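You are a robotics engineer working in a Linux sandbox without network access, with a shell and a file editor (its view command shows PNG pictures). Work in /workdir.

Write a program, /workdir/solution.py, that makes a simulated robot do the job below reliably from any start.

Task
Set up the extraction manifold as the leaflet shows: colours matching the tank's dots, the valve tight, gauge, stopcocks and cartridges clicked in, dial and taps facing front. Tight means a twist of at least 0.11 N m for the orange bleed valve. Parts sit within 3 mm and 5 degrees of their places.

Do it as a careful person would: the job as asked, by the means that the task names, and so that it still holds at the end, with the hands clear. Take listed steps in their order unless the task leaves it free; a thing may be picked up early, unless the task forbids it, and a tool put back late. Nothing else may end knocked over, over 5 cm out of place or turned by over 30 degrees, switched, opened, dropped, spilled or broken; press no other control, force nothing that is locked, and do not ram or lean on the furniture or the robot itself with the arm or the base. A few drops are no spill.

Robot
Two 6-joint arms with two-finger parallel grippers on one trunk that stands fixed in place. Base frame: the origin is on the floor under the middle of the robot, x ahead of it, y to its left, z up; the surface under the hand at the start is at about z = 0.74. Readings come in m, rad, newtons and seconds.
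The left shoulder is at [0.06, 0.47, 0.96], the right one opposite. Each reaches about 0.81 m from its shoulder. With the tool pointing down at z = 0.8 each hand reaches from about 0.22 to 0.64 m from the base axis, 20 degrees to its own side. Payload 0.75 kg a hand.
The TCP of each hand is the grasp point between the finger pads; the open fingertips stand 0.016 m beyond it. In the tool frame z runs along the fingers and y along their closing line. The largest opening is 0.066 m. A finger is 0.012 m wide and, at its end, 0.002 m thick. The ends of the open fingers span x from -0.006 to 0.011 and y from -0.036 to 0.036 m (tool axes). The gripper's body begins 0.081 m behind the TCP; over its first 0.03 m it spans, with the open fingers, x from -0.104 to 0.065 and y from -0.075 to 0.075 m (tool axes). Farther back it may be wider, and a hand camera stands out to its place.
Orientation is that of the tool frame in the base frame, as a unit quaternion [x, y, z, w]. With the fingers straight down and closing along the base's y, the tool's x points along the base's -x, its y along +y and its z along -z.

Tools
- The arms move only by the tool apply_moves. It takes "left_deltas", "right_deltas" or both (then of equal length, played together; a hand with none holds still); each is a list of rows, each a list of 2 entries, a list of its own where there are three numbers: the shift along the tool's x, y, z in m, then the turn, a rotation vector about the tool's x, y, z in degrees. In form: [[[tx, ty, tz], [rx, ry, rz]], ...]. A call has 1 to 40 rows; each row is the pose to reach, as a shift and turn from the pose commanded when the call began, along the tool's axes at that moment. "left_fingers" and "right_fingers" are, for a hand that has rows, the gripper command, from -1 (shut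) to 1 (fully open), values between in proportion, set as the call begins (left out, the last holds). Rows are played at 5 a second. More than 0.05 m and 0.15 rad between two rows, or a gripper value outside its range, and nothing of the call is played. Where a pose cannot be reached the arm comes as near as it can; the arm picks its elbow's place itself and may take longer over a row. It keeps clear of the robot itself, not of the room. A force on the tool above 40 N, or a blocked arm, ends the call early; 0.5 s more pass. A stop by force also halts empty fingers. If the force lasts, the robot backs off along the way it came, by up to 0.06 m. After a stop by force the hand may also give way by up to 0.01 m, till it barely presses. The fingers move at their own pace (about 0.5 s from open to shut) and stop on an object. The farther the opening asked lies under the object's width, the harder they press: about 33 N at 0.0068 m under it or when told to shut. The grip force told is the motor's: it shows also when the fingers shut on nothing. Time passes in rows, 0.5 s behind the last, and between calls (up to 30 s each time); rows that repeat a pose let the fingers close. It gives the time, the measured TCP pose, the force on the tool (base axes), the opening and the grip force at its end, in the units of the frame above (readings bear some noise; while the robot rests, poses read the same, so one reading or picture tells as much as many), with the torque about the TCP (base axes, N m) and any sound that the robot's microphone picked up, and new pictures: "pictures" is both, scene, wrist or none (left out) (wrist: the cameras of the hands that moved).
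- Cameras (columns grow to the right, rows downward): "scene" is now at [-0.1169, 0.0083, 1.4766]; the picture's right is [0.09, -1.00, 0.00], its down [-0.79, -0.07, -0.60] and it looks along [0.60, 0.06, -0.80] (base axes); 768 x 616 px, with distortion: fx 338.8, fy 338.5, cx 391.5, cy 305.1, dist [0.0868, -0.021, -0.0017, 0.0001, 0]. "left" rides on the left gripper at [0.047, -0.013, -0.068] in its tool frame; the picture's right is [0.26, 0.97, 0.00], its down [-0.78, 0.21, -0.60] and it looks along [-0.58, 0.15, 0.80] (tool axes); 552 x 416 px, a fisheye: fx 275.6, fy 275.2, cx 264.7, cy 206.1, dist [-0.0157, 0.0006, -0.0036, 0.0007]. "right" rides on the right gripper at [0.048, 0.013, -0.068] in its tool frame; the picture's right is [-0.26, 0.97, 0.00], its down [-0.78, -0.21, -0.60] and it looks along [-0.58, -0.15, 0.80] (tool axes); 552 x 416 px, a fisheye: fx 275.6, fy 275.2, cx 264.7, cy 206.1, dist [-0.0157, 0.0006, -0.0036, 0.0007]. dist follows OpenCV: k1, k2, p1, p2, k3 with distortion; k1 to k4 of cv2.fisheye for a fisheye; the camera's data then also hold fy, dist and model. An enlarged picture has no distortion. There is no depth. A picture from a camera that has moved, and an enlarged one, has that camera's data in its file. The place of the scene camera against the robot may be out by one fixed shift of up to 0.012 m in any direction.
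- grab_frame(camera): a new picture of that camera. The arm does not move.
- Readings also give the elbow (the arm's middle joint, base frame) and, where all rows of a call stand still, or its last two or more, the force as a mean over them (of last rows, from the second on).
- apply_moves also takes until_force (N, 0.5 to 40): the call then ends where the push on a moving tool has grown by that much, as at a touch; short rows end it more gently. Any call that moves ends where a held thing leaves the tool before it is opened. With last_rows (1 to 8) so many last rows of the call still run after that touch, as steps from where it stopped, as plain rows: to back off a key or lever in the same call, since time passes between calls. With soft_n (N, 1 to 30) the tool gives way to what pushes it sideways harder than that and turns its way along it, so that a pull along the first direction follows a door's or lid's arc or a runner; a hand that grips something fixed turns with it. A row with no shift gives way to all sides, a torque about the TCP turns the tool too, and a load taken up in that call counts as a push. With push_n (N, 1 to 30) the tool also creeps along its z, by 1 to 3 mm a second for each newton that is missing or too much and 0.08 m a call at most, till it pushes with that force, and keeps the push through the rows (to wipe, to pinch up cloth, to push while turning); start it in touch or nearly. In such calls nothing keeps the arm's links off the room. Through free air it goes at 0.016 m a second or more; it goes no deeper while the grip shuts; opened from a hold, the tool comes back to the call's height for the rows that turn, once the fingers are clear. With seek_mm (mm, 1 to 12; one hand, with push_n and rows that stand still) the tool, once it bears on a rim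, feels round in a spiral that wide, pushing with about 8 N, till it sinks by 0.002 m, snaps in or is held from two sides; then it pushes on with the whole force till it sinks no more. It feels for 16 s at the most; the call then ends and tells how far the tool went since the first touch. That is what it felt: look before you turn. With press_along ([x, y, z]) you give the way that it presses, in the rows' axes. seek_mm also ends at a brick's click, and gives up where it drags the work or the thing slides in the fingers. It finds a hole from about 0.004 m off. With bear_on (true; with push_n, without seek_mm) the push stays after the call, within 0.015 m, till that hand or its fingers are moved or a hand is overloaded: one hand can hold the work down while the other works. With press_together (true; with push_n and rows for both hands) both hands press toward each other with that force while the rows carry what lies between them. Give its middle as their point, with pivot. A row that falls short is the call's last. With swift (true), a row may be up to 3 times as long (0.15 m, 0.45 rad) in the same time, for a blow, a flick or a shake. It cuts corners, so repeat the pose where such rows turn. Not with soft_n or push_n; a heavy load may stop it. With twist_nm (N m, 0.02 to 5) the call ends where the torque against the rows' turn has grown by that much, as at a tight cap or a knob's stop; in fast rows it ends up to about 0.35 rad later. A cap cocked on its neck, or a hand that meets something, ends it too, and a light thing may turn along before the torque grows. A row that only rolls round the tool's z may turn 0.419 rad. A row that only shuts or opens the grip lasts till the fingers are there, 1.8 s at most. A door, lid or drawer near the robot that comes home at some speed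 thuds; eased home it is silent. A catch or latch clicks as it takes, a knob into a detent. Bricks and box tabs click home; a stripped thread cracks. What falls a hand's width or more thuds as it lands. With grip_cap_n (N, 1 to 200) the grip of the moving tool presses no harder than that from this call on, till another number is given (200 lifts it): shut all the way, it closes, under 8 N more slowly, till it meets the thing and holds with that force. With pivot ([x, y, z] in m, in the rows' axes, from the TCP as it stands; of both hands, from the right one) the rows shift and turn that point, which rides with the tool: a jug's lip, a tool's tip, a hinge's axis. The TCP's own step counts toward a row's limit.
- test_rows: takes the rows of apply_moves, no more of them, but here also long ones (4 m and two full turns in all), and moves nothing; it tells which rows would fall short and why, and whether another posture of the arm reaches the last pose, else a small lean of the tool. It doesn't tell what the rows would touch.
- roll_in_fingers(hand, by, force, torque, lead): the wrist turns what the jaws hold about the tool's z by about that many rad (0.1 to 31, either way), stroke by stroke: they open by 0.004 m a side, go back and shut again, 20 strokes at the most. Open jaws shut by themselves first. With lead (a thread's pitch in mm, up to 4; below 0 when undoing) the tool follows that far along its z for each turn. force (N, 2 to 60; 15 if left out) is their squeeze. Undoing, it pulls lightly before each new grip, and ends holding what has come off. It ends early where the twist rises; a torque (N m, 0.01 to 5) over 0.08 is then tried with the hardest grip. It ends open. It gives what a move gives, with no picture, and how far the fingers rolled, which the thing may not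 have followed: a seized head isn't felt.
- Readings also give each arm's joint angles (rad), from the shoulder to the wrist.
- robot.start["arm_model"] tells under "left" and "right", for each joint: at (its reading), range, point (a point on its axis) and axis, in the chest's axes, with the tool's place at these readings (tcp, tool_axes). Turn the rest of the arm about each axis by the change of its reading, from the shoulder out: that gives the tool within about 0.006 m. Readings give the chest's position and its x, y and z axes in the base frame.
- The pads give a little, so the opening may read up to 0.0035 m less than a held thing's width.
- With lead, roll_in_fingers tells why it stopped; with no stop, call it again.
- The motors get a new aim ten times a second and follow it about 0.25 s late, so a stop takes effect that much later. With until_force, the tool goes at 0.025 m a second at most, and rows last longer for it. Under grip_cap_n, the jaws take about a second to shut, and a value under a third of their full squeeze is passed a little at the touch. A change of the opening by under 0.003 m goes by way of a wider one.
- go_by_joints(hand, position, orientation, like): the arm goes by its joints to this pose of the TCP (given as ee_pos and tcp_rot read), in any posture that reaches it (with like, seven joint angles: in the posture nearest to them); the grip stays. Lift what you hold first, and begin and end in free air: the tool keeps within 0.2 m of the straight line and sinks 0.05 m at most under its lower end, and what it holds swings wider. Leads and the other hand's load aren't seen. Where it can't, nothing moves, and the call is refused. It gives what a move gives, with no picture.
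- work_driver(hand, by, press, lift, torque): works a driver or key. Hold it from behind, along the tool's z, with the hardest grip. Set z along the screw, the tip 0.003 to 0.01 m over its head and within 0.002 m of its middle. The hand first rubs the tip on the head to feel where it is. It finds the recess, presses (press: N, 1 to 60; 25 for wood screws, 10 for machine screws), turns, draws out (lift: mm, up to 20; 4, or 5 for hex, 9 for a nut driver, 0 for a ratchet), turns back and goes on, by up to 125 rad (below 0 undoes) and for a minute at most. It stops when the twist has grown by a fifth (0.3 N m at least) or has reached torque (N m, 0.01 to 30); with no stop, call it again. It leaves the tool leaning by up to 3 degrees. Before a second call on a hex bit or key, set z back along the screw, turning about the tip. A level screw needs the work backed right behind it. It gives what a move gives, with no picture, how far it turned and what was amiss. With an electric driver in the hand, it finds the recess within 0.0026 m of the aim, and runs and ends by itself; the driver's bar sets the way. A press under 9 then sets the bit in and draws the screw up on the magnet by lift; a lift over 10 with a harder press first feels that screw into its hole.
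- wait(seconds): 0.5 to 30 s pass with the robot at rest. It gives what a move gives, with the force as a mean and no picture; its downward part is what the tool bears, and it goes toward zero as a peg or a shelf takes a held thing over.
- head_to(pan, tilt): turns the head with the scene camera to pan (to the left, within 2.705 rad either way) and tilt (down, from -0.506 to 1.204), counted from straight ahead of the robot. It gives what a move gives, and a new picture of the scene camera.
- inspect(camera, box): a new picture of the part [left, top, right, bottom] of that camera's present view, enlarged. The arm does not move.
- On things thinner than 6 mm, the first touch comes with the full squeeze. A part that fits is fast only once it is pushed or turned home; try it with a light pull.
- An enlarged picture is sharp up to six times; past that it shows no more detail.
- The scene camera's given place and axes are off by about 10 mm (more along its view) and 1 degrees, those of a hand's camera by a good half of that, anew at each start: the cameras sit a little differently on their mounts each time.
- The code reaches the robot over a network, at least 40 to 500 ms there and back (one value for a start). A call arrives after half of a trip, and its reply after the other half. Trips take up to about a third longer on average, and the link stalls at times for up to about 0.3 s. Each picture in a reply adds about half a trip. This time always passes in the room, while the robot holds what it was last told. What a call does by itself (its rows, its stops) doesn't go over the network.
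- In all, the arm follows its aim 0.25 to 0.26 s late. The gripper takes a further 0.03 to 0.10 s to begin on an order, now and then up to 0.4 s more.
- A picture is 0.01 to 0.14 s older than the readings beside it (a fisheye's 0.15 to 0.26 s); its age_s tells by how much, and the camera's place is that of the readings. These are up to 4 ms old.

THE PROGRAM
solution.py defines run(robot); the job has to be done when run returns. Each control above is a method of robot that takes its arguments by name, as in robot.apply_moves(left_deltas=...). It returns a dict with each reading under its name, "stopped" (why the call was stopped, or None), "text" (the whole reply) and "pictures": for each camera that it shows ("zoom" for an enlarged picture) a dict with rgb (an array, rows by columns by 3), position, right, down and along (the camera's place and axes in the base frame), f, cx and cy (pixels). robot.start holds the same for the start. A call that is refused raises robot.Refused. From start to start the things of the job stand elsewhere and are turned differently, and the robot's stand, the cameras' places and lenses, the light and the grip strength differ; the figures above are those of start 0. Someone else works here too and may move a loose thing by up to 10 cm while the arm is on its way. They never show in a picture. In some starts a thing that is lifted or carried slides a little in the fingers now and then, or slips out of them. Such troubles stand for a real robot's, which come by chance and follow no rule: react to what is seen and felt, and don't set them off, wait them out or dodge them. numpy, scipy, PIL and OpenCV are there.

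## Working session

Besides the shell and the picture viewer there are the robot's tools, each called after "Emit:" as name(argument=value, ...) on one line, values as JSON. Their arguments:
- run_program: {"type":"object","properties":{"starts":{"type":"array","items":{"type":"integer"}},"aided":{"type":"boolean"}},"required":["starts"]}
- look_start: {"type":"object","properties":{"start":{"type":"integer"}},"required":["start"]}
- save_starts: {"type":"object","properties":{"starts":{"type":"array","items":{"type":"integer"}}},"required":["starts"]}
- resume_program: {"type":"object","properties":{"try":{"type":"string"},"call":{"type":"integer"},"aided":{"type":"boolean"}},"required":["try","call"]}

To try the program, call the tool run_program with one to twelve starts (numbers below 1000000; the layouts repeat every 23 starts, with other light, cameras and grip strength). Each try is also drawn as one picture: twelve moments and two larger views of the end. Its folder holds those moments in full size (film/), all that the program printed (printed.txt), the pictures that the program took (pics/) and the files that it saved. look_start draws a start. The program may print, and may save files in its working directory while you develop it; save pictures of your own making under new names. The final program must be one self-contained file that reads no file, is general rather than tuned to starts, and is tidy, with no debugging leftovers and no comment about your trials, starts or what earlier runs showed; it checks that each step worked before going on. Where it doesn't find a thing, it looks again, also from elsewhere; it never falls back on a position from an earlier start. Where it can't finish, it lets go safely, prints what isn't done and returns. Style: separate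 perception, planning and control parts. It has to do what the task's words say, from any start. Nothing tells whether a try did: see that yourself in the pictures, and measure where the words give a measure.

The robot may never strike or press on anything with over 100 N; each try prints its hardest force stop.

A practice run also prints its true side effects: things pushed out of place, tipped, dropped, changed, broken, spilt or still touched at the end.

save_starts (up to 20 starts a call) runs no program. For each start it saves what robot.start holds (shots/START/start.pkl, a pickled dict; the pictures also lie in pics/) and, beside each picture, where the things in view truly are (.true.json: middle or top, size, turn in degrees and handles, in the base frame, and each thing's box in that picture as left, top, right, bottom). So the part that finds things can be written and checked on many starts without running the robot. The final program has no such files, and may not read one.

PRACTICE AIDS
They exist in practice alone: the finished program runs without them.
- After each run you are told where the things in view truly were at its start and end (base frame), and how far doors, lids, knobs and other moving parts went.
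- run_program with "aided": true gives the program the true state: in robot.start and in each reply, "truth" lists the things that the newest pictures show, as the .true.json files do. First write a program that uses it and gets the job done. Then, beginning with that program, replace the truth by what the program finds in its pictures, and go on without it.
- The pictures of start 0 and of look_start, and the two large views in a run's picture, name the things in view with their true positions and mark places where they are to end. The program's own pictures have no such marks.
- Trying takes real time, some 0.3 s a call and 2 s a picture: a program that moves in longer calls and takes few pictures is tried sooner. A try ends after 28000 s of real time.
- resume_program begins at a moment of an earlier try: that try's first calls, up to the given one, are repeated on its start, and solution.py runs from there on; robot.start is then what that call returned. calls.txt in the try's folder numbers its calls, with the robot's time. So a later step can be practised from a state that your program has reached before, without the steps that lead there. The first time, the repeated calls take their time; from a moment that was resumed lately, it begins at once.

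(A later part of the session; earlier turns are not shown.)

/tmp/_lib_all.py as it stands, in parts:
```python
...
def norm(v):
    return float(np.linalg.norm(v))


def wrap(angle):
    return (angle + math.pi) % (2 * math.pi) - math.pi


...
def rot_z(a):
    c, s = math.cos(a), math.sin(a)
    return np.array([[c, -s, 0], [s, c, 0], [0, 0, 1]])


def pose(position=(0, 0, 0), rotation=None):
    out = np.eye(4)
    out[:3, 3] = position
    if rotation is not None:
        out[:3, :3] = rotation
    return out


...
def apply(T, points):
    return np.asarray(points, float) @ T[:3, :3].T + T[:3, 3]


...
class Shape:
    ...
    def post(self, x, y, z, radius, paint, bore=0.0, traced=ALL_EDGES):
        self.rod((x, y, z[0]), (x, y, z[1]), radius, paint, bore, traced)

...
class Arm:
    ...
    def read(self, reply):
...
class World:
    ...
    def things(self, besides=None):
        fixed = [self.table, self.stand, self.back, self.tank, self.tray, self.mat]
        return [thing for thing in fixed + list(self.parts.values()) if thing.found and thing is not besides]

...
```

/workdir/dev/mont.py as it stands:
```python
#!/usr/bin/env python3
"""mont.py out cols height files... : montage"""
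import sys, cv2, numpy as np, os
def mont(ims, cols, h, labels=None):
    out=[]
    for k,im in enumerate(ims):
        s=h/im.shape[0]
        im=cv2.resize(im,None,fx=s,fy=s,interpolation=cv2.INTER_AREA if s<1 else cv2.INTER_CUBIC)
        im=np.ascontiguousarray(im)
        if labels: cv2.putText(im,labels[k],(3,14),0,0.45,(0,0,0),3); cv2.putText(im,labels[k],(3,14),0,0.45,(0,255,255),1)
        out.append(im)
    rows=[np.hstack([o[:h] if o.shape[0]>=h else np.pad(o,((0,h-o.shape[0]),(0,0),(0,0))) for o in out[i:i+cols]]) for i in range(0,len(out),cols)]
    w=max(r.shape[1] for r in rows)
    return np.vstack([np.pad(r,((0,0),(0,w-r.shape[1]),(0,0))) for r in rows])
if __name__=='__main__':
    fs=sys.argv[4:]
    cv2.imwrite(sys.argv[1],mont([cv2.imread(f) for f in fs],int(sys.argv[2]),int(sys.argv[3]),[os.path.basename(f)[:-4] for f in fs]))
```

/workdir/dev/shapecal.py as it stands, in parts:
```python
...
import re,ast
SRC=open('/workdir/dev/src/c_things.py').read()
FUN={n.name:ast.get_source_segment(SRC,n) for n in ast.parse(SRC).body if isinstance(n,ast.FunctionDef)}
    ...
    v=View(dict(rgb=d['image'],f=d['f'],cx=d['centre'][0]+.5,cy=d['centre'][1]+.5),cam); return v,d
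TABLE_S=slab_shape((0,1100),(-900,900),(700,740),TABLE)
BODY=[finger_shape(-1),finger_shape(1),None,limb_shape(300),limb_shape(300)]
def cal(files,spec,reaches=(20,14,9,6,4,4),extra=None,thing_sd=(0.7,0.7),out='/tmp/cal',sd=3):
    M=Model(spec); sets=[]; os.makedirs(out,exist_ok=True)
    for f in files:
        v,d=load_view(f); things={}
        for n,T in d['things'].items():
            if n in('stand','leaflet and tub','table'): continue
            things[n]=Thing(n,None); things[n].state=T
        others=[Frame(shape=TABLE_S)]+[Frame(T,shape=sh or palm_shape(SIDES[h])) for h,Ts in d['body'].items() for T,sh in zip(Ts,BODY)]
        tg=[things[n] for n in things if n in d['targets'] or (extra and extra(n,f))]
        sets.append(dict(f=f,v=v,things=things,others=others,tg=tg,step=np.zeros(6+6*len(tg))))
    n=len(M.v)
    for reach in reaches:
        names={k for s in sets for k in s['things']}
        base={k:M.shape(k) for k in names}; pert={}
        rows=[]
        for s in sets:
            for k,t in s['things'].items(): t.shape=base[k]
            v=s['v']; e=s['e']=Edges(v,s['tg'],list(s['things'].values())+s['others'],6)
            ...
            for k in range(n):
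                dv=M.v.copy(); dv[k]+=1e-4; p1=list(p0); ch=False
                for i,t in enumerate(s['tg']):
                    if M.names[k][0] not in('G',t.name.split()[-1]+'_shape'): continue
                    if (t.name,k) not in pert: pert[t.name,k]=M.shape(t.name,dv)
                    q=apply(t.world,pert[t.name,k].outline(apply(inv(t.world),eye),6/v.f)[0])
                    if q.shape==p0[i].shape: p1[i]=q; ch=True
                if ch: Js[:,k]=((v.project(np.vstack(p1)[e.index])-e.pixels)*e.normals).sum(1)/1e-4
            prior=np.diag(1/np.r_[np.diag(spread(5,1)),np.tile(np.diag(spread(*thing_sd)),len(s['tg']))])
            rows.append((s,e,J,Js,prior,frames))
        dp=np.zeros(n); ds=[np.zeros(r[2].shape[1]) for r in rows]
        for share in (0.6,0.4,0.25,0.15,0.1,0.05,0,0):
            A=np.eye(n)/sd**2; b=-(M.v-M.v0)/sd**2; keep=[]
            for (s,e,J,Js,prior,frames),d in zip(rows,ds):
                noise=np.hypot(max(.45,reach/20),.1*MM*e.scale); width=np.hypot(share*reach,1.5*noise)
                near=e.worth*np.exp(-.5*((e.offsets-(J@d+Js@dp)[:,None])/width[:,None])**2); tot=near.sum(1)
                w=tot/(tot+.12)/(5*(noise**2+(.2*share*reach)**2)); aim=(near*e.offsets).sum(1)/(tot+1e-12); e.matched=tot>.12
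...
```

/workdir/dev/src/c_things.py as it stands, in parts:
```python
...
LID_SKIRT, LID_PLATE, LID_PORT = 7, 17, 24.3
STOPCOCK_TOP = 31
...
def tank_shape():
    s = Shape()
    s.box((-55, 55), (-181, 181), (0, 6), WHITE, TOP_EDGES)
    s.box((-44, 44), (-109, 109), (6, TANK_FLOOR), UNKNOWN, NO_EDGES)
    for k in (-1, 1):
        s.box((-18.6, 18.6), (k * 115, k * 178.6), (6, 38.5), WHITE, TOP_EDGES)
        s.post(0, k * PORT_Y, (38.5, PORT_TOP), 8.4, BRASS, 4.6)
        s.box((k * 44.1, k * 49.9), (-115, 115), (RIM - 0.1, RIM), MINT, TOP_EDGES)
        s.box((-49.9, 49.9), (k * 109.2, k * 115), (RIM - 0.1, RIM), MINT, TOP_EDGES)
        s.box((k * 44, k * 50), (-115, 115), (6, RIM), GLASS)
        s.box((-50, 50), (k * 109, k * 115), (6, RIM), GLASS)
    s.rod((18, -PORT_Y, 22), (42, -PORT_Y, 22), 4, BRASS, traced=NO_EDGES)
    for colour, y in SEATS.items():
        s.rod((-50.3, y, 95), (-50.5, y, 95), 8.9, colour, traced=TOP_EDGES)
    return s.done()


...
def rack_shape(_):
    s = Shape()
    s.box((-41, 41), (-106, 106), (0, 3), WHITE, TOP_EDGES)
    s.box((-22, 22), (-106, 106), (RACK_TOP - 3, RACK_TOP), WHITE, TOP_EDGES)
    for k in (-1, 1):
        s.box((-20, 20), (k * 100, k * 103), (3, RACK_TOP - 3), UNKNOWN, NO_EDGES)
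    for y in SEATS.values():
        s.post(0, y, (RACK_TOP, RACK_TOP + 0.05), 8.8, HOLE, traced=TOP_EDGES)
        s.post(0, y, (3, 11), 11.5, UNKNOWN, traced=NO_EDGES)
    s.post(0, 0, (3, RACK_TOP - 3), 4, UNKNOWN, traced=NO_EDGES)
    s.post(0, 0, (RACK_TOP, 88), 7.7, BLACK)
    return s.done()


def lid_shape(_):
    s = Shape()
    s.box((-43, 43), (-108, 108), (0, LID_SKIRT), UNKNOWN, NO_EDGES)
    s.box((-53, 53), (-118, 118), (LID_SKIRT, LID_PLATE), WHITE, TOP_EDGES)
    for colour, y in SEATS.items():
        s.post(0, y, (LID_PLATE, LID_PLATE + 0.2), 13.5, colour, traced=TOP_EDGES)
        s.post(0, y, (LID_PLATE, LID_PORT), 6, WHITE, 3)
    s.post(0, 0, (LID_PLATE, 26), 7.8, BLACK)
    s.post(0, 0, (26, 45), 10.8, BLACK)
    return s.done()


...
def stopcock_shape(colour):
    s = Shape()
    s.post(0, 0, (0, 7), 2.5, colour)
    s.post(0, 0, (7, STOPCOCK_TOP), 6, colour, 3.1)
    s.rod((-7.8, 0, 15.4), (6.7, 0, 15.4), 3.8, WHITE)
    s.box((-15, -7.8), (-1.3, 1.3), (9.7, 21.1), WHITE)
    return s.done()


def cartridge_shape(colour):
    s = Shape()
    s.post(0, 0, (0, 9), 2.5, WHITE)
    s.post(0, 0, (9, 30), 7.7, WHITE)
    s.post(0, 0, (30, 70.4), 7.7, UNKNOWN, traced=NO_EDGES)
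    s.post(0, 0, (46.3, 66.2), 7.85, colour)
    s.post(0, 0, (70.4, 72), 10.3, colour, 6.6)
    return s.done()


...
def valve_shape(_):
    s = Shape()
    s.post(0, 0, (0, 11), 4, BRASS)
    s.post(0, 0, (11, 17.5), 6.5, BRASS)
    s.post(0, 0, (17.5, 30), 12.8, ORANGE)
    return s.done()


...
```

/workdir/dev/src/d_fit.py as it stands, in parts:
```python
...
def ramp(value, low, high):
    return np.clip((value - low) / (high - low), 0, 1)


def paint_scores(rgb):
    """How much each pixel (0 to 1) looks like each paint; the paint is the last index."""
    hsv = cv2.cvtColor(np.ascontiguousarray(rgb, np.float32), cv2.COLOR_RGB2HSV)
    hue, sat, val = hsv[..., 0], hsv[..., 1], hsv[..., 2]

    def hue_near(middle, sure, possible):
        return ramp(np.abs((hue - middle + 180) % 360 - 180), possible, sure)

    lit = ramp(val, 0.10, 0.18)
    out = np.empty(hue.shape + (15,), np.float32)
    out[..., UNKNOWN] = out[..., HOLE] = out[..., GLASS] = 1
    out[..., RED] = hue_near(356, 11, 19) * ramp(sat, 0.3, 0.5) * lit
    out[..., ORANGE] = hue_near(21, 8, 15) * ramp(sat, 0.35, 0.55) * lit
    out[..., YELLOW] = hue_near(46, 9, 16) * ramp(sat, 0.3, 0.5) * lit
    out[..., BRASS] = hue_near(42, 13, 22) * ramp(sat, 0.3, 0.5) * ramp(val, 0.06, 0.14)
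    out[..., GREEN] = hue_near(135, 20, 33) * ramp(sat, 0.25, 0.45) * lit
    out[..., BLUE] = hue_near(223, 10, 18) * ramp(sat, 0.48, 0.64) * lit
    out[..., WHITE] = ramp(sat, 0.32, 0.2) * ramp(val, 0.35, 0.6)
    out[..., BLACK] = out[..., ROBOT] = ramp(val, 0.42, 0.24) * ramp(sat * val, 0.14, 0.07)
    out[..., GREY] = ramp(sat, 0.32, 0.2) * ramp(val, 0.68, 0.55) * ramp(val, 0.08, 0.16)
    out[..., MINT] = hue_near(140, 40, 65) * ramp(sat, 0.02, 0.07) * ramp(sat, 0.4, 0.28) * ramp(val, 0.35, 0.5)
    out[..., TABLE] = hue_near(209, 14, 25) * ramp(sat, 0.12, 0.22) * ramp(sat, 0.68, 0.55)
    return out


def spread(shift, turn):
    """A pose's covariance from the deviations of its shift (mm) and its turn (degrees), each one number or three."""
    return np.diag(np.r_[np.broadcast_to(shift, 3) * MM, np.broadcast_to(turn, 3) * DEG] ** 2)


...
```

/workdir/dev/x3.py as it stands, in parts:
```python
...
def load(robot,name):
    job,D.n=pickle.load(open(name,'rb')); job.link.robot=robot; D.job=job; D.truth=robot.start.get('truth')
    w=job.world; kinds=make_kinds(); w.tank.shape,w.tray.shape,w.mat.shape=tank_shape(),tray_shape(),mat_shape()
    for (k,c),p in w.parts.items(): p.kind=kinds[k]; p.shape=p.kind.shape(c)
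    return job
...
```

```bash
cd /workdir && dev/lg 020_start1 16 | grep -v DUMP | tail -n +17; dev/lg 020_start6
```

```text
 study v26 r+s rack 0.84/106,0.88/161 tank 0.51/67,0.87/276 f 0.71 sur 2.1 moved [0.5 -1.2 -0.1 -0. -0.2 0.1] err [0.5 0.7 -0.8] tilt 0/0 0.6s
 study v28 r+s rack 0.84/105,0.88/161 tank 0.52/69,0.88/279 f 0.68 sur 2.5 moved [-0. -0. -0. -0. -0. -0.] err [-0.3 0.6 -1. ] tilt 0/0 0.5s
 hover [0.1 -0.2 100.2 0. 0.2 0.1] inhand [-0.1 -0.5 0.9 0. -0.4 -0. ] w 15.3 calls 9
 lower 1.6 calls 10 off [-0.1 0.4 1.6]
 study v30 r+s rack 0.84/97,0.88/121 tank 0.47/215,0.86/360 f 0.56 sur 3.2 moved [-0.7 0.3 -2.3 0.4 -0.2 -0.1] err [-0.2 -0. -0.9] tilt 0/0 0.4s
PLAN call 106 t 154 red tube right final h 68 lean 30 pick 29@-30 put 30@75 gap 7.0 0.7s
 study v32 r red tube 0.92/99 tray 0.64/101 f 0.50 sur 4.5 moved [-1.8 0.9 1.7 -0.4 -0.1 -0. ] err [0.5 -0.4 2.1] tilt 0/1 0.3s
 study v33 r+s red tube 0.90/103,0.62/16 rack 0.98/53,0.88/112 f 0.74 sur 2.6 moved [-0. 0.9 0.3 -0.5 0.9 -0. ] err [0.1 0.7 4.2] tilt 2/2 0.5s
 study v35 r+s red tube 0.91/104,0.81/16 rack 0.98/53,0.86/110 f 0.74 sur 2.9 moved [-0. 0.1 0. 0.1 -0. 0. ] err [-0.6 0.7 3.7] tilt 1/0 0.3s
 hover [-0. -0.2 40.6 -0.1 0.1 -0.1] inhand [-2.9 0. -0. -0.7 1.3 0.1] w 14.8 calls 12
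 lower 4.0 calls 4 off [-0.4 -0.1 4. ]
 study v37 r+s red tube 0.95/110,0.86/36 rack 1.00/72,0.86/99 f 0.82 sur 2.8 moved [-0.1 0. 0.7 0.4 0.1 -0.1] err [-0.1 0.1 3.3] tilt 0/0 0.7s
PLAN call 132 t 192 yellow tube right final h 68 lean 30 pick 29@-15 put 30@-0 gap 7.0 0.6s
 study v39 r yellow tube 0.84/96 tray 0.55/106 f 0.50 sur 4.0 moved [-1.6 0.7 1.6 -0.2 -0. 0. ] err [0.8 -0.4 1.9] tilt 0/1 0.2s
 study v40 r+s yellow tube 0.86/94,0.24/38 rack 0.76/112,0.85/124 f 0.61 sur 2.3 moved [0.4 -0.5 -0.1 -1.8 0.3 0. ] err [0.6 0.5 5.2] tilt 2/2 0.6s
 study v42 r+s yellow tube 0.88/95,0.33/33 rack 0.82/123,0.87/124 f 0.68 sur 2.4 moved [-0. 0.1 0. 0. -0. 0. ] err [0.7 -0.1 4.7] tilt 0/0 0.4s
 hover [-0.1 -0.2 40.5 0. 0.1 0.1] inhand [-2.6 -1.8 -2.1 -2. 0.6 -0.3] w 14.7 calls 12
 lower 2.9 calls 4 off [1.2 -0.5 2.9]
 study v44 r+s yellow tube 0.88/100,0.33/36 rack 0.52/77,0.84/107 f 0.25 sur 3.0 moved [-0.5 0.8 1.5 0.3 0.4 0. ] err [0. -0.2 3.1] tilt 0/0 0.6s
PLAN call 158 t 228 green tube right final h 68 lean 20 pick 19@-15 put 20@30 gap 7.0 0.1s
 study v46 r green tube 0.95/93 tray 0.81/77 f 0.44 sur 4.3 moved [-1.5 1.2 1.5 -0.2 -0.2 -0. ] err [0.6 -0.4 1.9] tilt 0/1 0.3s
 study v47 r+s green tube 0.80/96,0.92/26 rack 0.96/104,0.87/120 f 0.67 sur 2.4 moved [-0.8 -0.1 -1. 0.7 1. 0. ] err [0.1 -0.2 2.9] tilt 1/1 0.7s
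 study v49 r+s green tube 0.81/99,1.00/21 rack 0.83/144,0.87/119 f 0.65 sur 3.6 moved [-0. 0. 0. 0. 0. 0.] err [0.5 -0.5 3.4] tilt 0/0 0.5s
 hover [-0.2 -0.1 41.4 -0. 0.2 -0. ] inhand [-3.1 1.5 -1.5 0.9 1.3 -0.1] w 14.7 calls 12
 lower 4.4 calls 4 off [-0.4 -0.1 4.4]
 study v51 r+s green tube 0.76/118,0.91/34 rack 0.82/100,0.88/116 f 0.69 sur 1.9 moved [0.5 -0.3 0.5 -0.1 0.3 0. ] err [0.5 0.3 3.3] tilt 0/0 0.6s
PLAN call 184 t 264 blue tube right final h 68 lean 10 pick 9@-0 put 10@90 gap 7.0 0.9s
 study v53 r blue tube 1.00/99 tray 0.88/73 f 0.50 sur 4.6 moved [-1.7 0.9 1.6 -0.2 -0.2 -0. ] err [0.7 -0.3 2. ] tilt 0/1 0.2s
 study v54 r+s blue tube 0.79/100,0.96/25 rack 0.95/111,0.92/93 f 0.89 sur 3.2 moved [0.6 -0. -1.4 0.7 0.2 -0. ] err [1.2 -0.5 3.2] tilt 0/1 0.6s
 study v56 r+s blue tube 0.84/89,0.92/25 rack 0.94/104,0.94/93 f 0.89 sur 2.7 moved [-0. -0.1 0.1 -0.1 -0.1 0. ] err [1.1 -0.5 1.8] tilt 0/0 0.5s
 hover [0.2 0.2 40.7 0.1 -0.2 -0. ] inhand [1.8 0.8 0.9 0.7 0.1 0. ] w 14.6 calls 12
 lower 3.4 calls 4 off [0.4 -0.1 3.4]
 study v58 r+s blue tube 0.69/96,0.81/36 rack 0.96/76,0.90/88 f 0.86 sur 2.3 moved [0.8 -0.5 1.2 -0.2 -0.1 -0. ] err [1. -0.3 1.9] tilt 1/1 0.7s
PLAN call 210 t 299 lid left final h 36 lean 50 pick 45@-46 put 50@-45 gap 7.0 0.0s
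 study v60 l lid 0.80/147 f 0.71 sur 2.1 moved [-0.8 -0.4 0.7 -0.1 -0. -0.1] err [0.2 1.1 -1.8] tilt 7/8 0.2s
 study v61 l+s lid 0.55/122,0.69/116 tank 0.56/52,0.46/228 f 1.00 sur 2.1 moved [0.6 0.2 1. -0. 0.4 0.3] err [0.7 0.1 -1.9] tilt 0/1 0.9s
 study v63 l+s lid 0.54/122,0.70/116 tank 0.82/39,0.86/98 f 1.00 sur 2.4 moved [-0.1 0. -0.1 0.1 0.1 0. ] err [0.8 -0.3 -1.8] tilt 0/1 0.6s
 hover [0.4 -0.2 9.4 0. 0.1 0. ] inhand [-0.3 0.4 1. 0.2 0.4 -0. ] w 21.7 calls 15
 lower 0.4 calls 3 off [0.3 -0.6 0.4]
 study v65 l+s lid 0.73/147,0.67/168 tank 0.88/32,0.84/101 f 0.89 sur 1.9 moved [0.1 0. -1.2 0. 0.7 -0.2] err [1.4 -0.6 -1.7] tilt 0/1 0.9s
PLAN call 239 t 341 red stopcock right final h 25 lean 30 pick 30@58 put 30@45 gap 7.0 0.0s
 study v67 r red stopcock 0.78/93 tray 0.40/10 f 0.50 sur 4.8 moved [0.9 -0.7 -1.3 0.9 0.1 0.9] err [1. -0.8 -1.3] tilt 0/0 0.3s
 study v68 r+s red stopcock 0.55/85,0.77/13 lid 0.78/143,0.83/212 f 0.38 sur 4.3 moved [3.2 0.5 -1.3 3.1 -4.6 -3.3] err [1.6 -0.5 -0.5] tilt 1/5 0.6s
 study v70 r+s red stopcock 0.56/95,0.52/23 lid 0.78/129,0.82/209 f 0.62 sur 2.8 moved [0.3 0.2 -0.4 -0.4 0.2 0.2] err [2.7 -0.1 0.1] tilt 5/1 0.5s
 hover [0.2 0. 9.7 0.1 -0.2 -0. ] inhand [2. 1.4 -1.4 2.7 -4.4 -3.2] w 11.0 calls 15
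 call 262  ['went: [0.001, 0.0011, -0.0006]', 'heard: snap', 'sank; ']
 study v72 r+s red stopcock 0.67/83,1.00/33 lid 0.77/116,0.45/215 f 0.00 sur 3.8 moved [-0.7 -1.2 -0.1 -1.2 1.1 1.5] err [1.9 -0.7 -2.8] tilt 0/1 0.6s
PLAN call 266 t 381 yellow stopcock right final h 25 lean 20 pick 21@-85 put 19@45 gap 7.0 0.0s
 study v74 r yellow stopcock 0.83/95 tray 0.97/34 f 0.50 sur 4.7 moved [0.2 1.4 -1.4 -0.7 -0.1 0.3] err [0.7 -0.9 -1.4] tilt 0/0 0.3s
 study v75 r+s yellow stopcock 0.69/85,0.71/21 lid 0.76/172,0.41/253 f 0.86 sur 3.5 moved [3. 0.3 -1.6 1.2 -4.7 5.6] err [2. -0.1 -1.4] tilt 2/4 0.6s
 study v77 r+s yellow stopcock 0.67/102,0.64/25 lid 0.74/145,0.42/250 f 0.87 sur 2.7 moved [-0.1 0. 0. 0.2 0.1 0.2] err [2. -0.5 -3. ] tilt 2/1 0.5s
 hover [0. -0.1 9.3 -0.1 0.2 0.1] inhand [1.9 0.5 0.1 1.4 -4.7 6.1] w 11.3 calls 9
 call 283  ['went: [0.0003, 0.0007, -0.0008]', 'heard: snap', 'sank; ']
 study v79 r+s yellow stopcock 0.69/89,0.82/33 lid 0.79/110,0.36/253 f 0.00 sur 3.7 moved [-1.3 -0.8 -1.1 -2. 1.2 0.6] err [2. -0.4 -3.3] tilt 0/1 0.7s
PLAN call 287 t 416 green stopcock right final h 25 lean 10 pick 10@30 put 9@30 gap 7.0 0.0s
 study v81 r green stopcock 0.88/73 tray 0.79/19 f 0.50 sur 2.0 moved [0.4 0.1 -0.3 0.7 -0.4 0.3] err [-0.3 0.1 -0.4] tilt 0/1 0.2s
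 study v82 r+s green stopcock 0.49/91,0.36/25 lid 0.82/133,0.38/240 f 0.80 sur 3.6 moved [2.2 0.8 -2.9 -1.2 2.4 3.2] err [1. -0.9 -2.4] tilt 5/4 0.6s
 study v84 r+s green stopcock 0.54/94,0.33/27 lid 0.77/122,0.37/231 f 0.76 sur 2.2 moved [-0.1 -0. 0. -0. 0.1 -0. ] err [0.9 -0.4 -2.9] tilt 2/1 0.4s
 hover [-0.1 0.2 9. -0. -0.1 0. ] inhand [-0.9 -0.7 -3.7 -1.6 2.9 3.1] w 10.7 calls 11
 call 306  ['went: [0.0007, 0.0009, -0.0014]', 'heard: snap', 'sank; ']
 study v86 r+s green stopcock 0.62/89,0.48/33 lid 0.91/81,0.41/235 f 0.00 sur 2.8 moved [-0.9 -0.6 0.5 -0.6 1.9 0.6] err [1.4 -0.9 -3.5] tilt 0/3 0.7s
PLAN call 310 t 450 blue stopcock right final h 25 lean 20 pick 20@-237 put 19@-0 gap 7.0 0.0s
 study v88 r blue stopcock 0.44/89 tray 0.88/25 f 0.50 sur 2.8 moved [-0.3 -0.1 -0.9 0.4 -1.4 -0.3] err [0.8 -1. -0.9] tilt 0/1 0.2s
 study v89 r+s blue stopcock 0.35/109,0.04/27 lid 0.57/166,0.33/186 f 0.90 sur 3.2 moved [0.4 -0. -1.5 0.4 2.4 -0.9] err [0.8 -1.9 -1.7] tilt 1/3 0.6s
Traceback (most recent call last):
x3.Mishap: it is not seen in the fingers
== /workdir/runs/020_start6
 study v0 s tray 0.80/267 valve 0.88/26 gauge 0.60/73 sur 6.8 moved [1.7 0.7 -0.1 -0. 0.2 -0.3] 0.7s
 study v1 s tank 0.90/481 sur 8.8 moved [-1.3 2.9 0.3 0. -0.4 0.4] 0.3s
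 study v2 s rack 0.98/163 sur 2.2 moved [-2.9 -1. 0.9 1.3 11.1 -0. ] err [-5.7 1.3 0. ] tilt 11/11 0.4s
 study v3 s lid 0.89/251 sur 3.1 moved [2.5 -1.1 -0.4 0.3 -0.5 0.1] err [-1.6 2. -0.5] tilt 0/1 0.3s
 fingers v4 left w 15.9 1.00/20 0.97/34 sur 2.0 [-3.9 -0.3 6.2 0.7 0.2 -0.1]
 fingers v5 left w 66.1 0.87/15 1.00/15 sur 1.1 [0.2 0.4 -1.7 0.1 -0.2 0. ]
 study v6 l tank 0.89/258 f 0.75 sur 2.8 moved [0.2 -0. -0. -0. 0. -0. ] 0.3s
 study v7 l tank 0.78/250 f 0.66 sur 1.1 moved [0. -0. -0. -0. 0. -0.] 0.3s
 study v8 l rack 0.99/142 lid 0.92/155 f 0.91 sur 2.5 moved [-0.2 -0.1 -0.3 -0. -0. -0. ] err [-1.7 2. 0.4] tilt 11/11 0.2s
 fingers v9 right w 16.3 0.93/29 1.00/14 sur 2.2 [4.8 4.6 -5.2 0.4 -0.3 -0.1]
 fingers v10 right w 66.0 1.00/19 1.00/18 sur 1.1 [-0.4 -0. 0.2 0.1 0.2 -0.2]
 study v11 r tank 0.90/239 f 0.62 sur 1.3 moved [-0. -0. 0. 0. -0. 0.] 0.4s
 study v12 r tank 0.88/250 f 0.75 sur 1.6 moved [-0. -0. 0. -0. 0. -0.] 0.2s
 study v13 r tray 0.76/111 f 0.56 sur 3.7 moved [-0.2 0.1 0.1 0. -0. -0. ] 0.1s
DUMP prep.pkl call 31
PLAN call 31 t 42 valve right to [0.349 0. 0.74 ] h 24 lean -0 pick 0@59 put 0@45 gap 7.0 0.2s
 study v14 r valve 0.61/62 tray 0.00/1 f 1.00 sur 3.8 moved [0.9 0.2 -0.8 1. -0.8 0. ] err [-1.1 0.9 -1. ] tilt 0/1 0.3s
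 study v15 r valve 0.58/59 f 0.96 sur 2.0 moved [0.8 2.5 -2. 3.9 -0.4 -0. ] err [1.2 1.9 -2. ] tilt 1/4 0.3s
 hover [0.2 0.3 2.3 0. 0.1 0.2] inhand [1.1 2.4 -0.5 3.9 -0.5 -0. ] w 24.1 calls 6
 lower -2.7 calls 4 off [1. 0.6 -2.7]
 study v16 r+s valve 0.43/60,0.92/24 f 1.00 sur 2.0 moved [-0.2 0.4 -0.8 0.6 -0.5 0. ] err [0.3 2.1 -3.5] tilt 0/1 0.6s
PLAN call 51 t 65 valve left final h 24 lean 20 pick 20@-60 put 20@-45 gap 7.0 0.1s
 study v18 l valve 0.65/68 f 1.00 sur 2.7 moved [-0.1 0. 1. 0.5 -1.3 -0. ] err [-0.1 2. -2.5] tilt 0/2 0.3s
 study v19 l+s valve 0.65/85,0.25/8 tank 0.86/90,0.83/258 f 0.96 sur 4.0 moved [0.1 -1.4 2.4 -2.2 0.2 -0. ] err [0.8 2.9 0.3] tilt 2/3 0.5s
 study v21 l+s valve 0.65/83,0.00/4 tank 0.79/71,0.81/240 f 1.00 sur 3.6 moved [-0.1 0.1 -0.6 -0.2 -0. 0. ] err [1.2 3.1 -0.1] tilt 2/1 0.4s
 hover [-0.4 -0.2 12.3 -0.2 -0.1 0. ] inhand [-1. 1.1 0.7 -1.9 0.2 -0.2] w 24.2 calls 9
DUMP valve.pkl call 67
Traceback (most recent call last):
<run_path>.Stop
```

```bash
cd /workdir/runs && python3 /workdir/dev/mont.py /tmp/m.jpg 4 400 020_start1/v0{67,68,74,77,81,84,88,89,60,61,78,90}*.jpg 020_start6/v0{14,15,18,21}*.jpg
```

```text
(no output)
```

View /tmp/m.jpg

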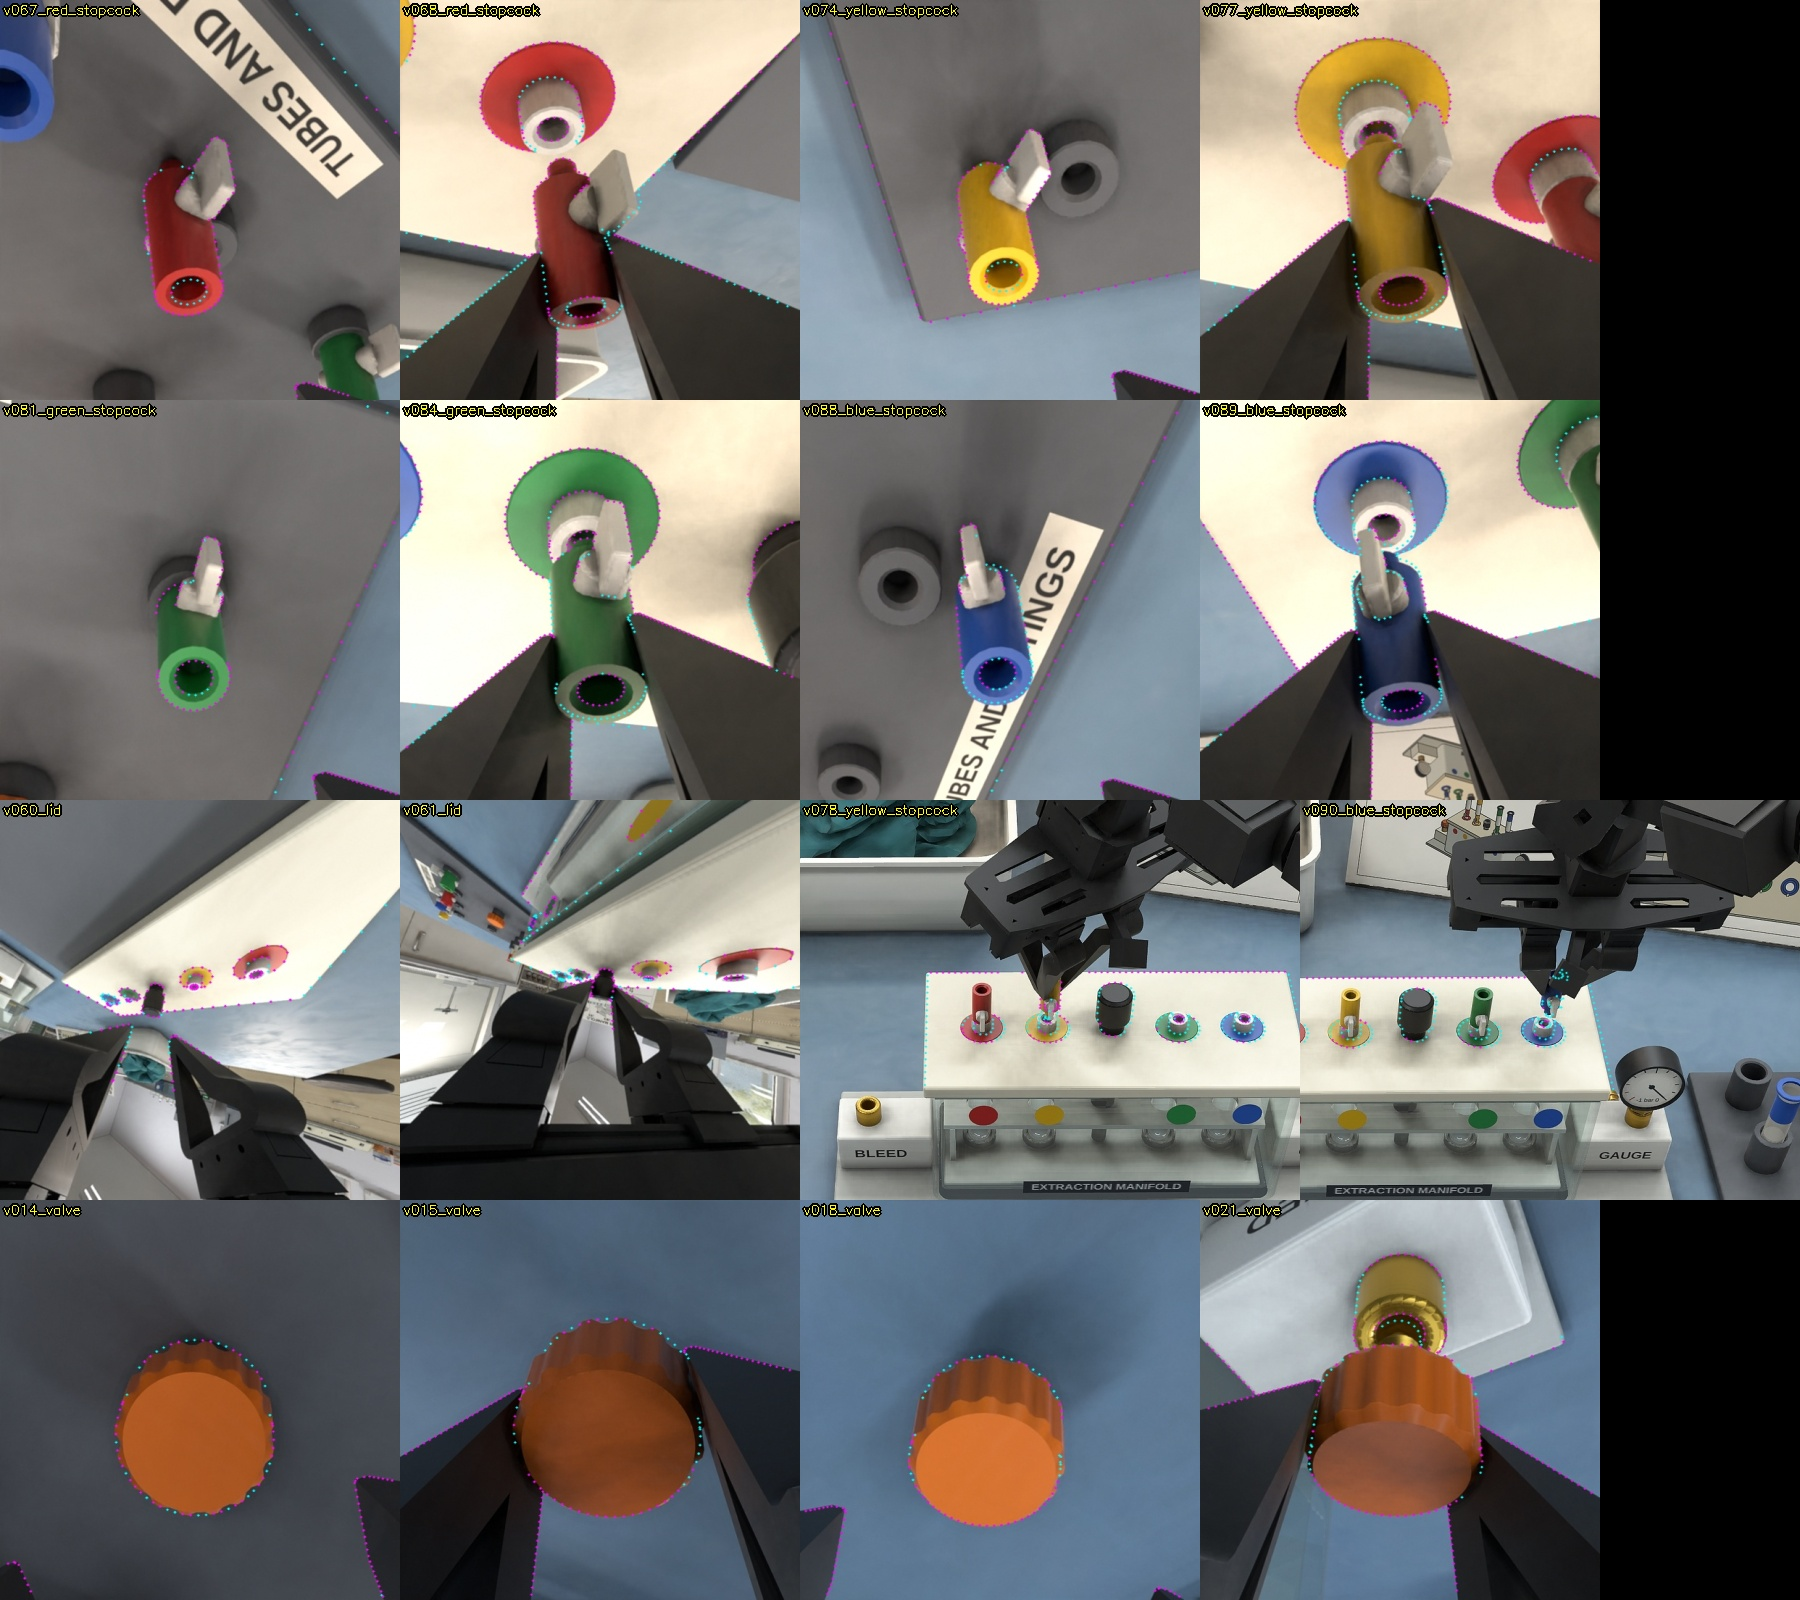

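```bash
cd /workdir && python3 - <<'E'
p='/workdir/dev/shapecal.py'; s=open(p).read()
s=s.replace("""        sets.append(dict(f=f,""","""        sds={}
        for t in d.get('truth') or []:
            ws=t['name'].split(); n=(ws[0]+' ' if ws[-1] in('tube','stopcock','cartridge') else '')+ws[-1]
            if n not in things: continue
            th=things[n]; mid=np.array(MID[ws[-1]])*MM; R=th.state[:3,:3]
            if np.linalg.norm(apply(th.state,mid)-t['centre'])>0.012: continue
            if t['tilt']==0:
                yaw=(t['yaw']+90)*DEG; now=math.atan2(R[1,0],R[0,0])
                if ws[-1]=='rack' and abs(wrap(yaw-now))>2: yaw+=math.pi
                R=rot_z(yaw)
            c=np.array(t['centre'])
            if t['tilt']==0 and abs(c[2]-mid[2]-.75)<.0007: c[2]=.75+mid[2]
            th.state=pose(c-R@mid,R); sds[n]=(0.35,0.3) if t['tilt']==0 else (1,2)
        if 'tank' in things:
            T=things['tank'].state; things['tank'].state=pose([T[0,3],T[1,3],.74],rot_z(math.atan2(T[1,0],T[0,0]))); sds['tank']=((1.5,1.5,.02),(.02,.02,.4))
            run=int(f.split('start')[1].split('/')[0])%23
            if run in TANKS: things['tank'].state=pose(TANKS[run]+(.74,)); sds['tank']=((.3,.3,.02),(.02,.02,.1))
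        if 'tray' in things:
            d0=pickle.load(open(os.path.dirname(f)+'/view000.pkl','rb')); tb=[t for t in d0.get('truth') or [] if 'collection' in t['name']]
            if len(tb)==4:
                R=rot_z((tb[0]['yaw']+90)*DEG); o=np.mean([t['centre'] for t in tb],0)-R@[.0895,0,0]; o[2]=.75
                things['tray'].state=pose(o,R); sds['tray']=((.3,.3,.02),(.02,.02,.3))
        sets.append(dict(sds=sds,f=f,""")
s=s.replace("np.tile(np.diag(spread(*thing_sd)),len(s['tg']))])","np.concatenate([np.diag(spread(*s['sds'].get(t.name,thing_sd))) for t in s['tg']])])")
s=s.replace("TABLE_S=","MID=dict(tube=(0,0,37.5),cartridge=(0,0,36),stopcock=(-4,0,15.5),gauge=(0,0,30),valve=(0,0,15),rack=(0,0,44),lid=(0,0,22.5))\nTANKS={1:(.535,-.09)}\nTABLE_S=")
open(p,'w').write(s)
p='/workdir/dev/src/d_fit.py'; s=open(p).read()
s=s.replace("hue_near(223, 10, 18) * ramp(sat, 0.48, 0.64) * lit","hue_near(225, 10, 17) * ramp(sat, 0.25, 0.55) * lit")
open(p,'w').write(s)
p='/workdir/dev/src/c_things.py'; s=open(p).read()
s=s.replace("    s.post(0, 0, (17.5, 30), 12.8, ORANGE)","    s.post(0, 0, (17.5, 28.5), 12.6, ORANGE)\n    s.post(0, 0, (28.5, 30), 12, ORANGE)")
s=s.replace("s.post(0, 0, (7, STOPCOCK_TOP), 6, colour, 3.1)","s.post(0, 0, (7, STOPCOCK_TOP), 6, colour, 3.9)")
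s=s.replace("s.post(0, y, (LID_PLATE, LID_PORT), 6, WHITE, 3)","s.post(0, y, (LID_PLATE, LID_PORT), 6, WHITE, 3.3)")
s=s.replace("s.box((-55, 55), (-181, 181), (0, 6), WHITE, TOP_EDGES)","s.box((-55, 55), (-181, 181), (0, 6.1), WHITE, TOP_EDGES)")
s=s.replace("s.box((-41, 41), (-106, 106), (0, 3), WHITE, TOP_EDGES)","s.box((-41, 41), (-106.1, 106.1), (0, 3.1), WHITE, TOP_EDGES)")
s=s.replace("s.post(0, 0, (0, 9), 2.5, WHITE)\n    s.post(0, 0, (9, 30)","s.post(0, 0, (0, 9), 2.5, WHITE)\n    s.post(0, 0, (9, 30)")
open(p,'w').write(s)
E
cat > /tmp/c1.py <<'E'
import sys; sys.path.insert(0,'/workdir/dev')
from shapecal import *
files=sorted(glob.glob('/workdir/runs/020*/view*.pkl'))
files=[f for f in files if not pickle.load(open(f,'rb'))['scene'] or int(f[-7:-4])<4 or int(f[-7:-4])%3==0]
cal(files,{'G':['RIM','PORT_Y','PORT_TOP','RACK_TOP','LID_PLATE','LID_PORT','STOPCOCK_TOP','TUBE_ROW'],'tank_shape':['55','181','6.1','18.6','178.6','38.5','8.4','4.6','44.1','49.9','109.2','115','95','8.9'],
'tube_shape':['48.7','67.5','8.07'],'tray_shape':['121.7','115.1','114.2','10','27.5','9.4'],'cartridge_shape':['46.3','66.2','7.85','10.3','6.6','70.4','72'],
'rack_shape':['41','106.1','3.1','22','106','8.8','88','7.7'],'lid_shape':['53','118','13.5','6','3.3','7.8','26','45','10.8'],'stopcock_shape':['7','2.5','6','3.9','7.8','6.7','15.4','3.8','15','1.3','9.7','21.1'],
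'gauge_shape':['10.1','10','39','21','18.6','6.5','4','11'],'valve_shape':['17.5','28.5','12.6','30','12']},extra=lambda n,f:n not in('mat',),reaches=(14,9,6,4,4))
E
rm -rf /tmp/cal; time python3 /tmp/c1.py
```

```text
G: RIM 112->111.96(0.14) PORT_Y 158->157.96(0.05) PORT_TOP 51->52.25(0.15) RACK_TOP 40.3->39.88(0.16) LID_PLATE 17->16.48(0.18) LID_PORT 24.3->23.72(0.18) STOPCOCK_TOP 31->30.76(0.12) TUBE_ROW 89.5->89.46(0.13) 
tank_shape: 55->55.65(0.05) 181->181.68(0.08) 6.1->7.10(0.18) 18.6->18.70(0.05) 178.6->178.59(0.07) 38.5->39.59(0.15) 8.4->8.32(0.02) 4.6->4.61(0.03) 44.1->44.09(0.03) 49.9->49.78(0.03) 109.2->109.18(0.04) 115->114.84(0.04) 95->95.96(0.14) 8.9->8.99(0.02) 
tube_shape: 48.7->52.49(0.14) 67.5->71.39(0.13) 8.07->8.01(0.01) 
tray_shape: 121.7->122.86(0.14) 115.1->115.82(0.15) 114.2->114.68(0.07) 10->6.73(0.22) 27.5->27.63(0.12) 9.4->8.66(0.02) 
cartridge_shape: 46.3->46.50(0.14) 66.2->66.20(0.15) 7.85->7.81(0.04) 10.3->10.45(0.03) 6.6->6.47(0.03) 70.4->70.97(0.15) 72->71.88(0.13) 
rack_shape: 41->40.91(0.04) 106.1->105.84(0.06) 3.1->3.03(0.21) 22->21.97(0.04) 106->105.96(0.04) 8.8->8.78(0.01) 88->87.40(0.18) 7.7->7.79(0.02) 
lid_shape: 53->51.89(0.09) 118->117.45(0.05) 13.5->13.44(0.01) 6->6.11(0.02) 3.3->3.08(0.02) 7.8->7.83(0.05) 26->25.79(0.22) 45->43.68(0.21) 10.8->10.81(0.04) 
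stopcock_shape: 7->6.71(0.12) 2.5->2.49(0.06) 6->5.89(0.02) 3.9->4.04(0.02) 7.8->8.27(0.06) 6.7->6.74(0.06) 15.4->14.74(0.13) 3.8->3.80(0.02) 15->14.84(0.05) 1.3->1.31(0.02) 9.7->8.99(0.14) 21.1->20.57(0.15) 
gauge_shape: 10.1->8.95(0.05) 10->10.49(0.04) 39->39.72(0.20) 21->20.71(0.03) 18.6->18.49(0.04) 6.5->6.50(3.00) 4->5.74(0.30) 11->11.00(3.00) 
valve_shape: 17.5->17.72(0.24) 28.5->27.18(0.32) 12.6->12.90(0.05) 30->30.05(0.22) 12->11.98(0.07) 
{'tank': '0.78 min 0.15', 'tray': '0.69 min 0.18', 'valve': '0.74 min 0.50', 'gauge': '0.78 min 0.55', 'tube': '0.84 min 0.13', 'stopcock': '0.75 min 0.05', 'cartridge': '0.71 min 0.15', 'rack': '0.87 min 0.51', 'lid': '0.72 min 0.13'}
real	3m10.577s
user	3m20.602s
sys	0m2.106s
```

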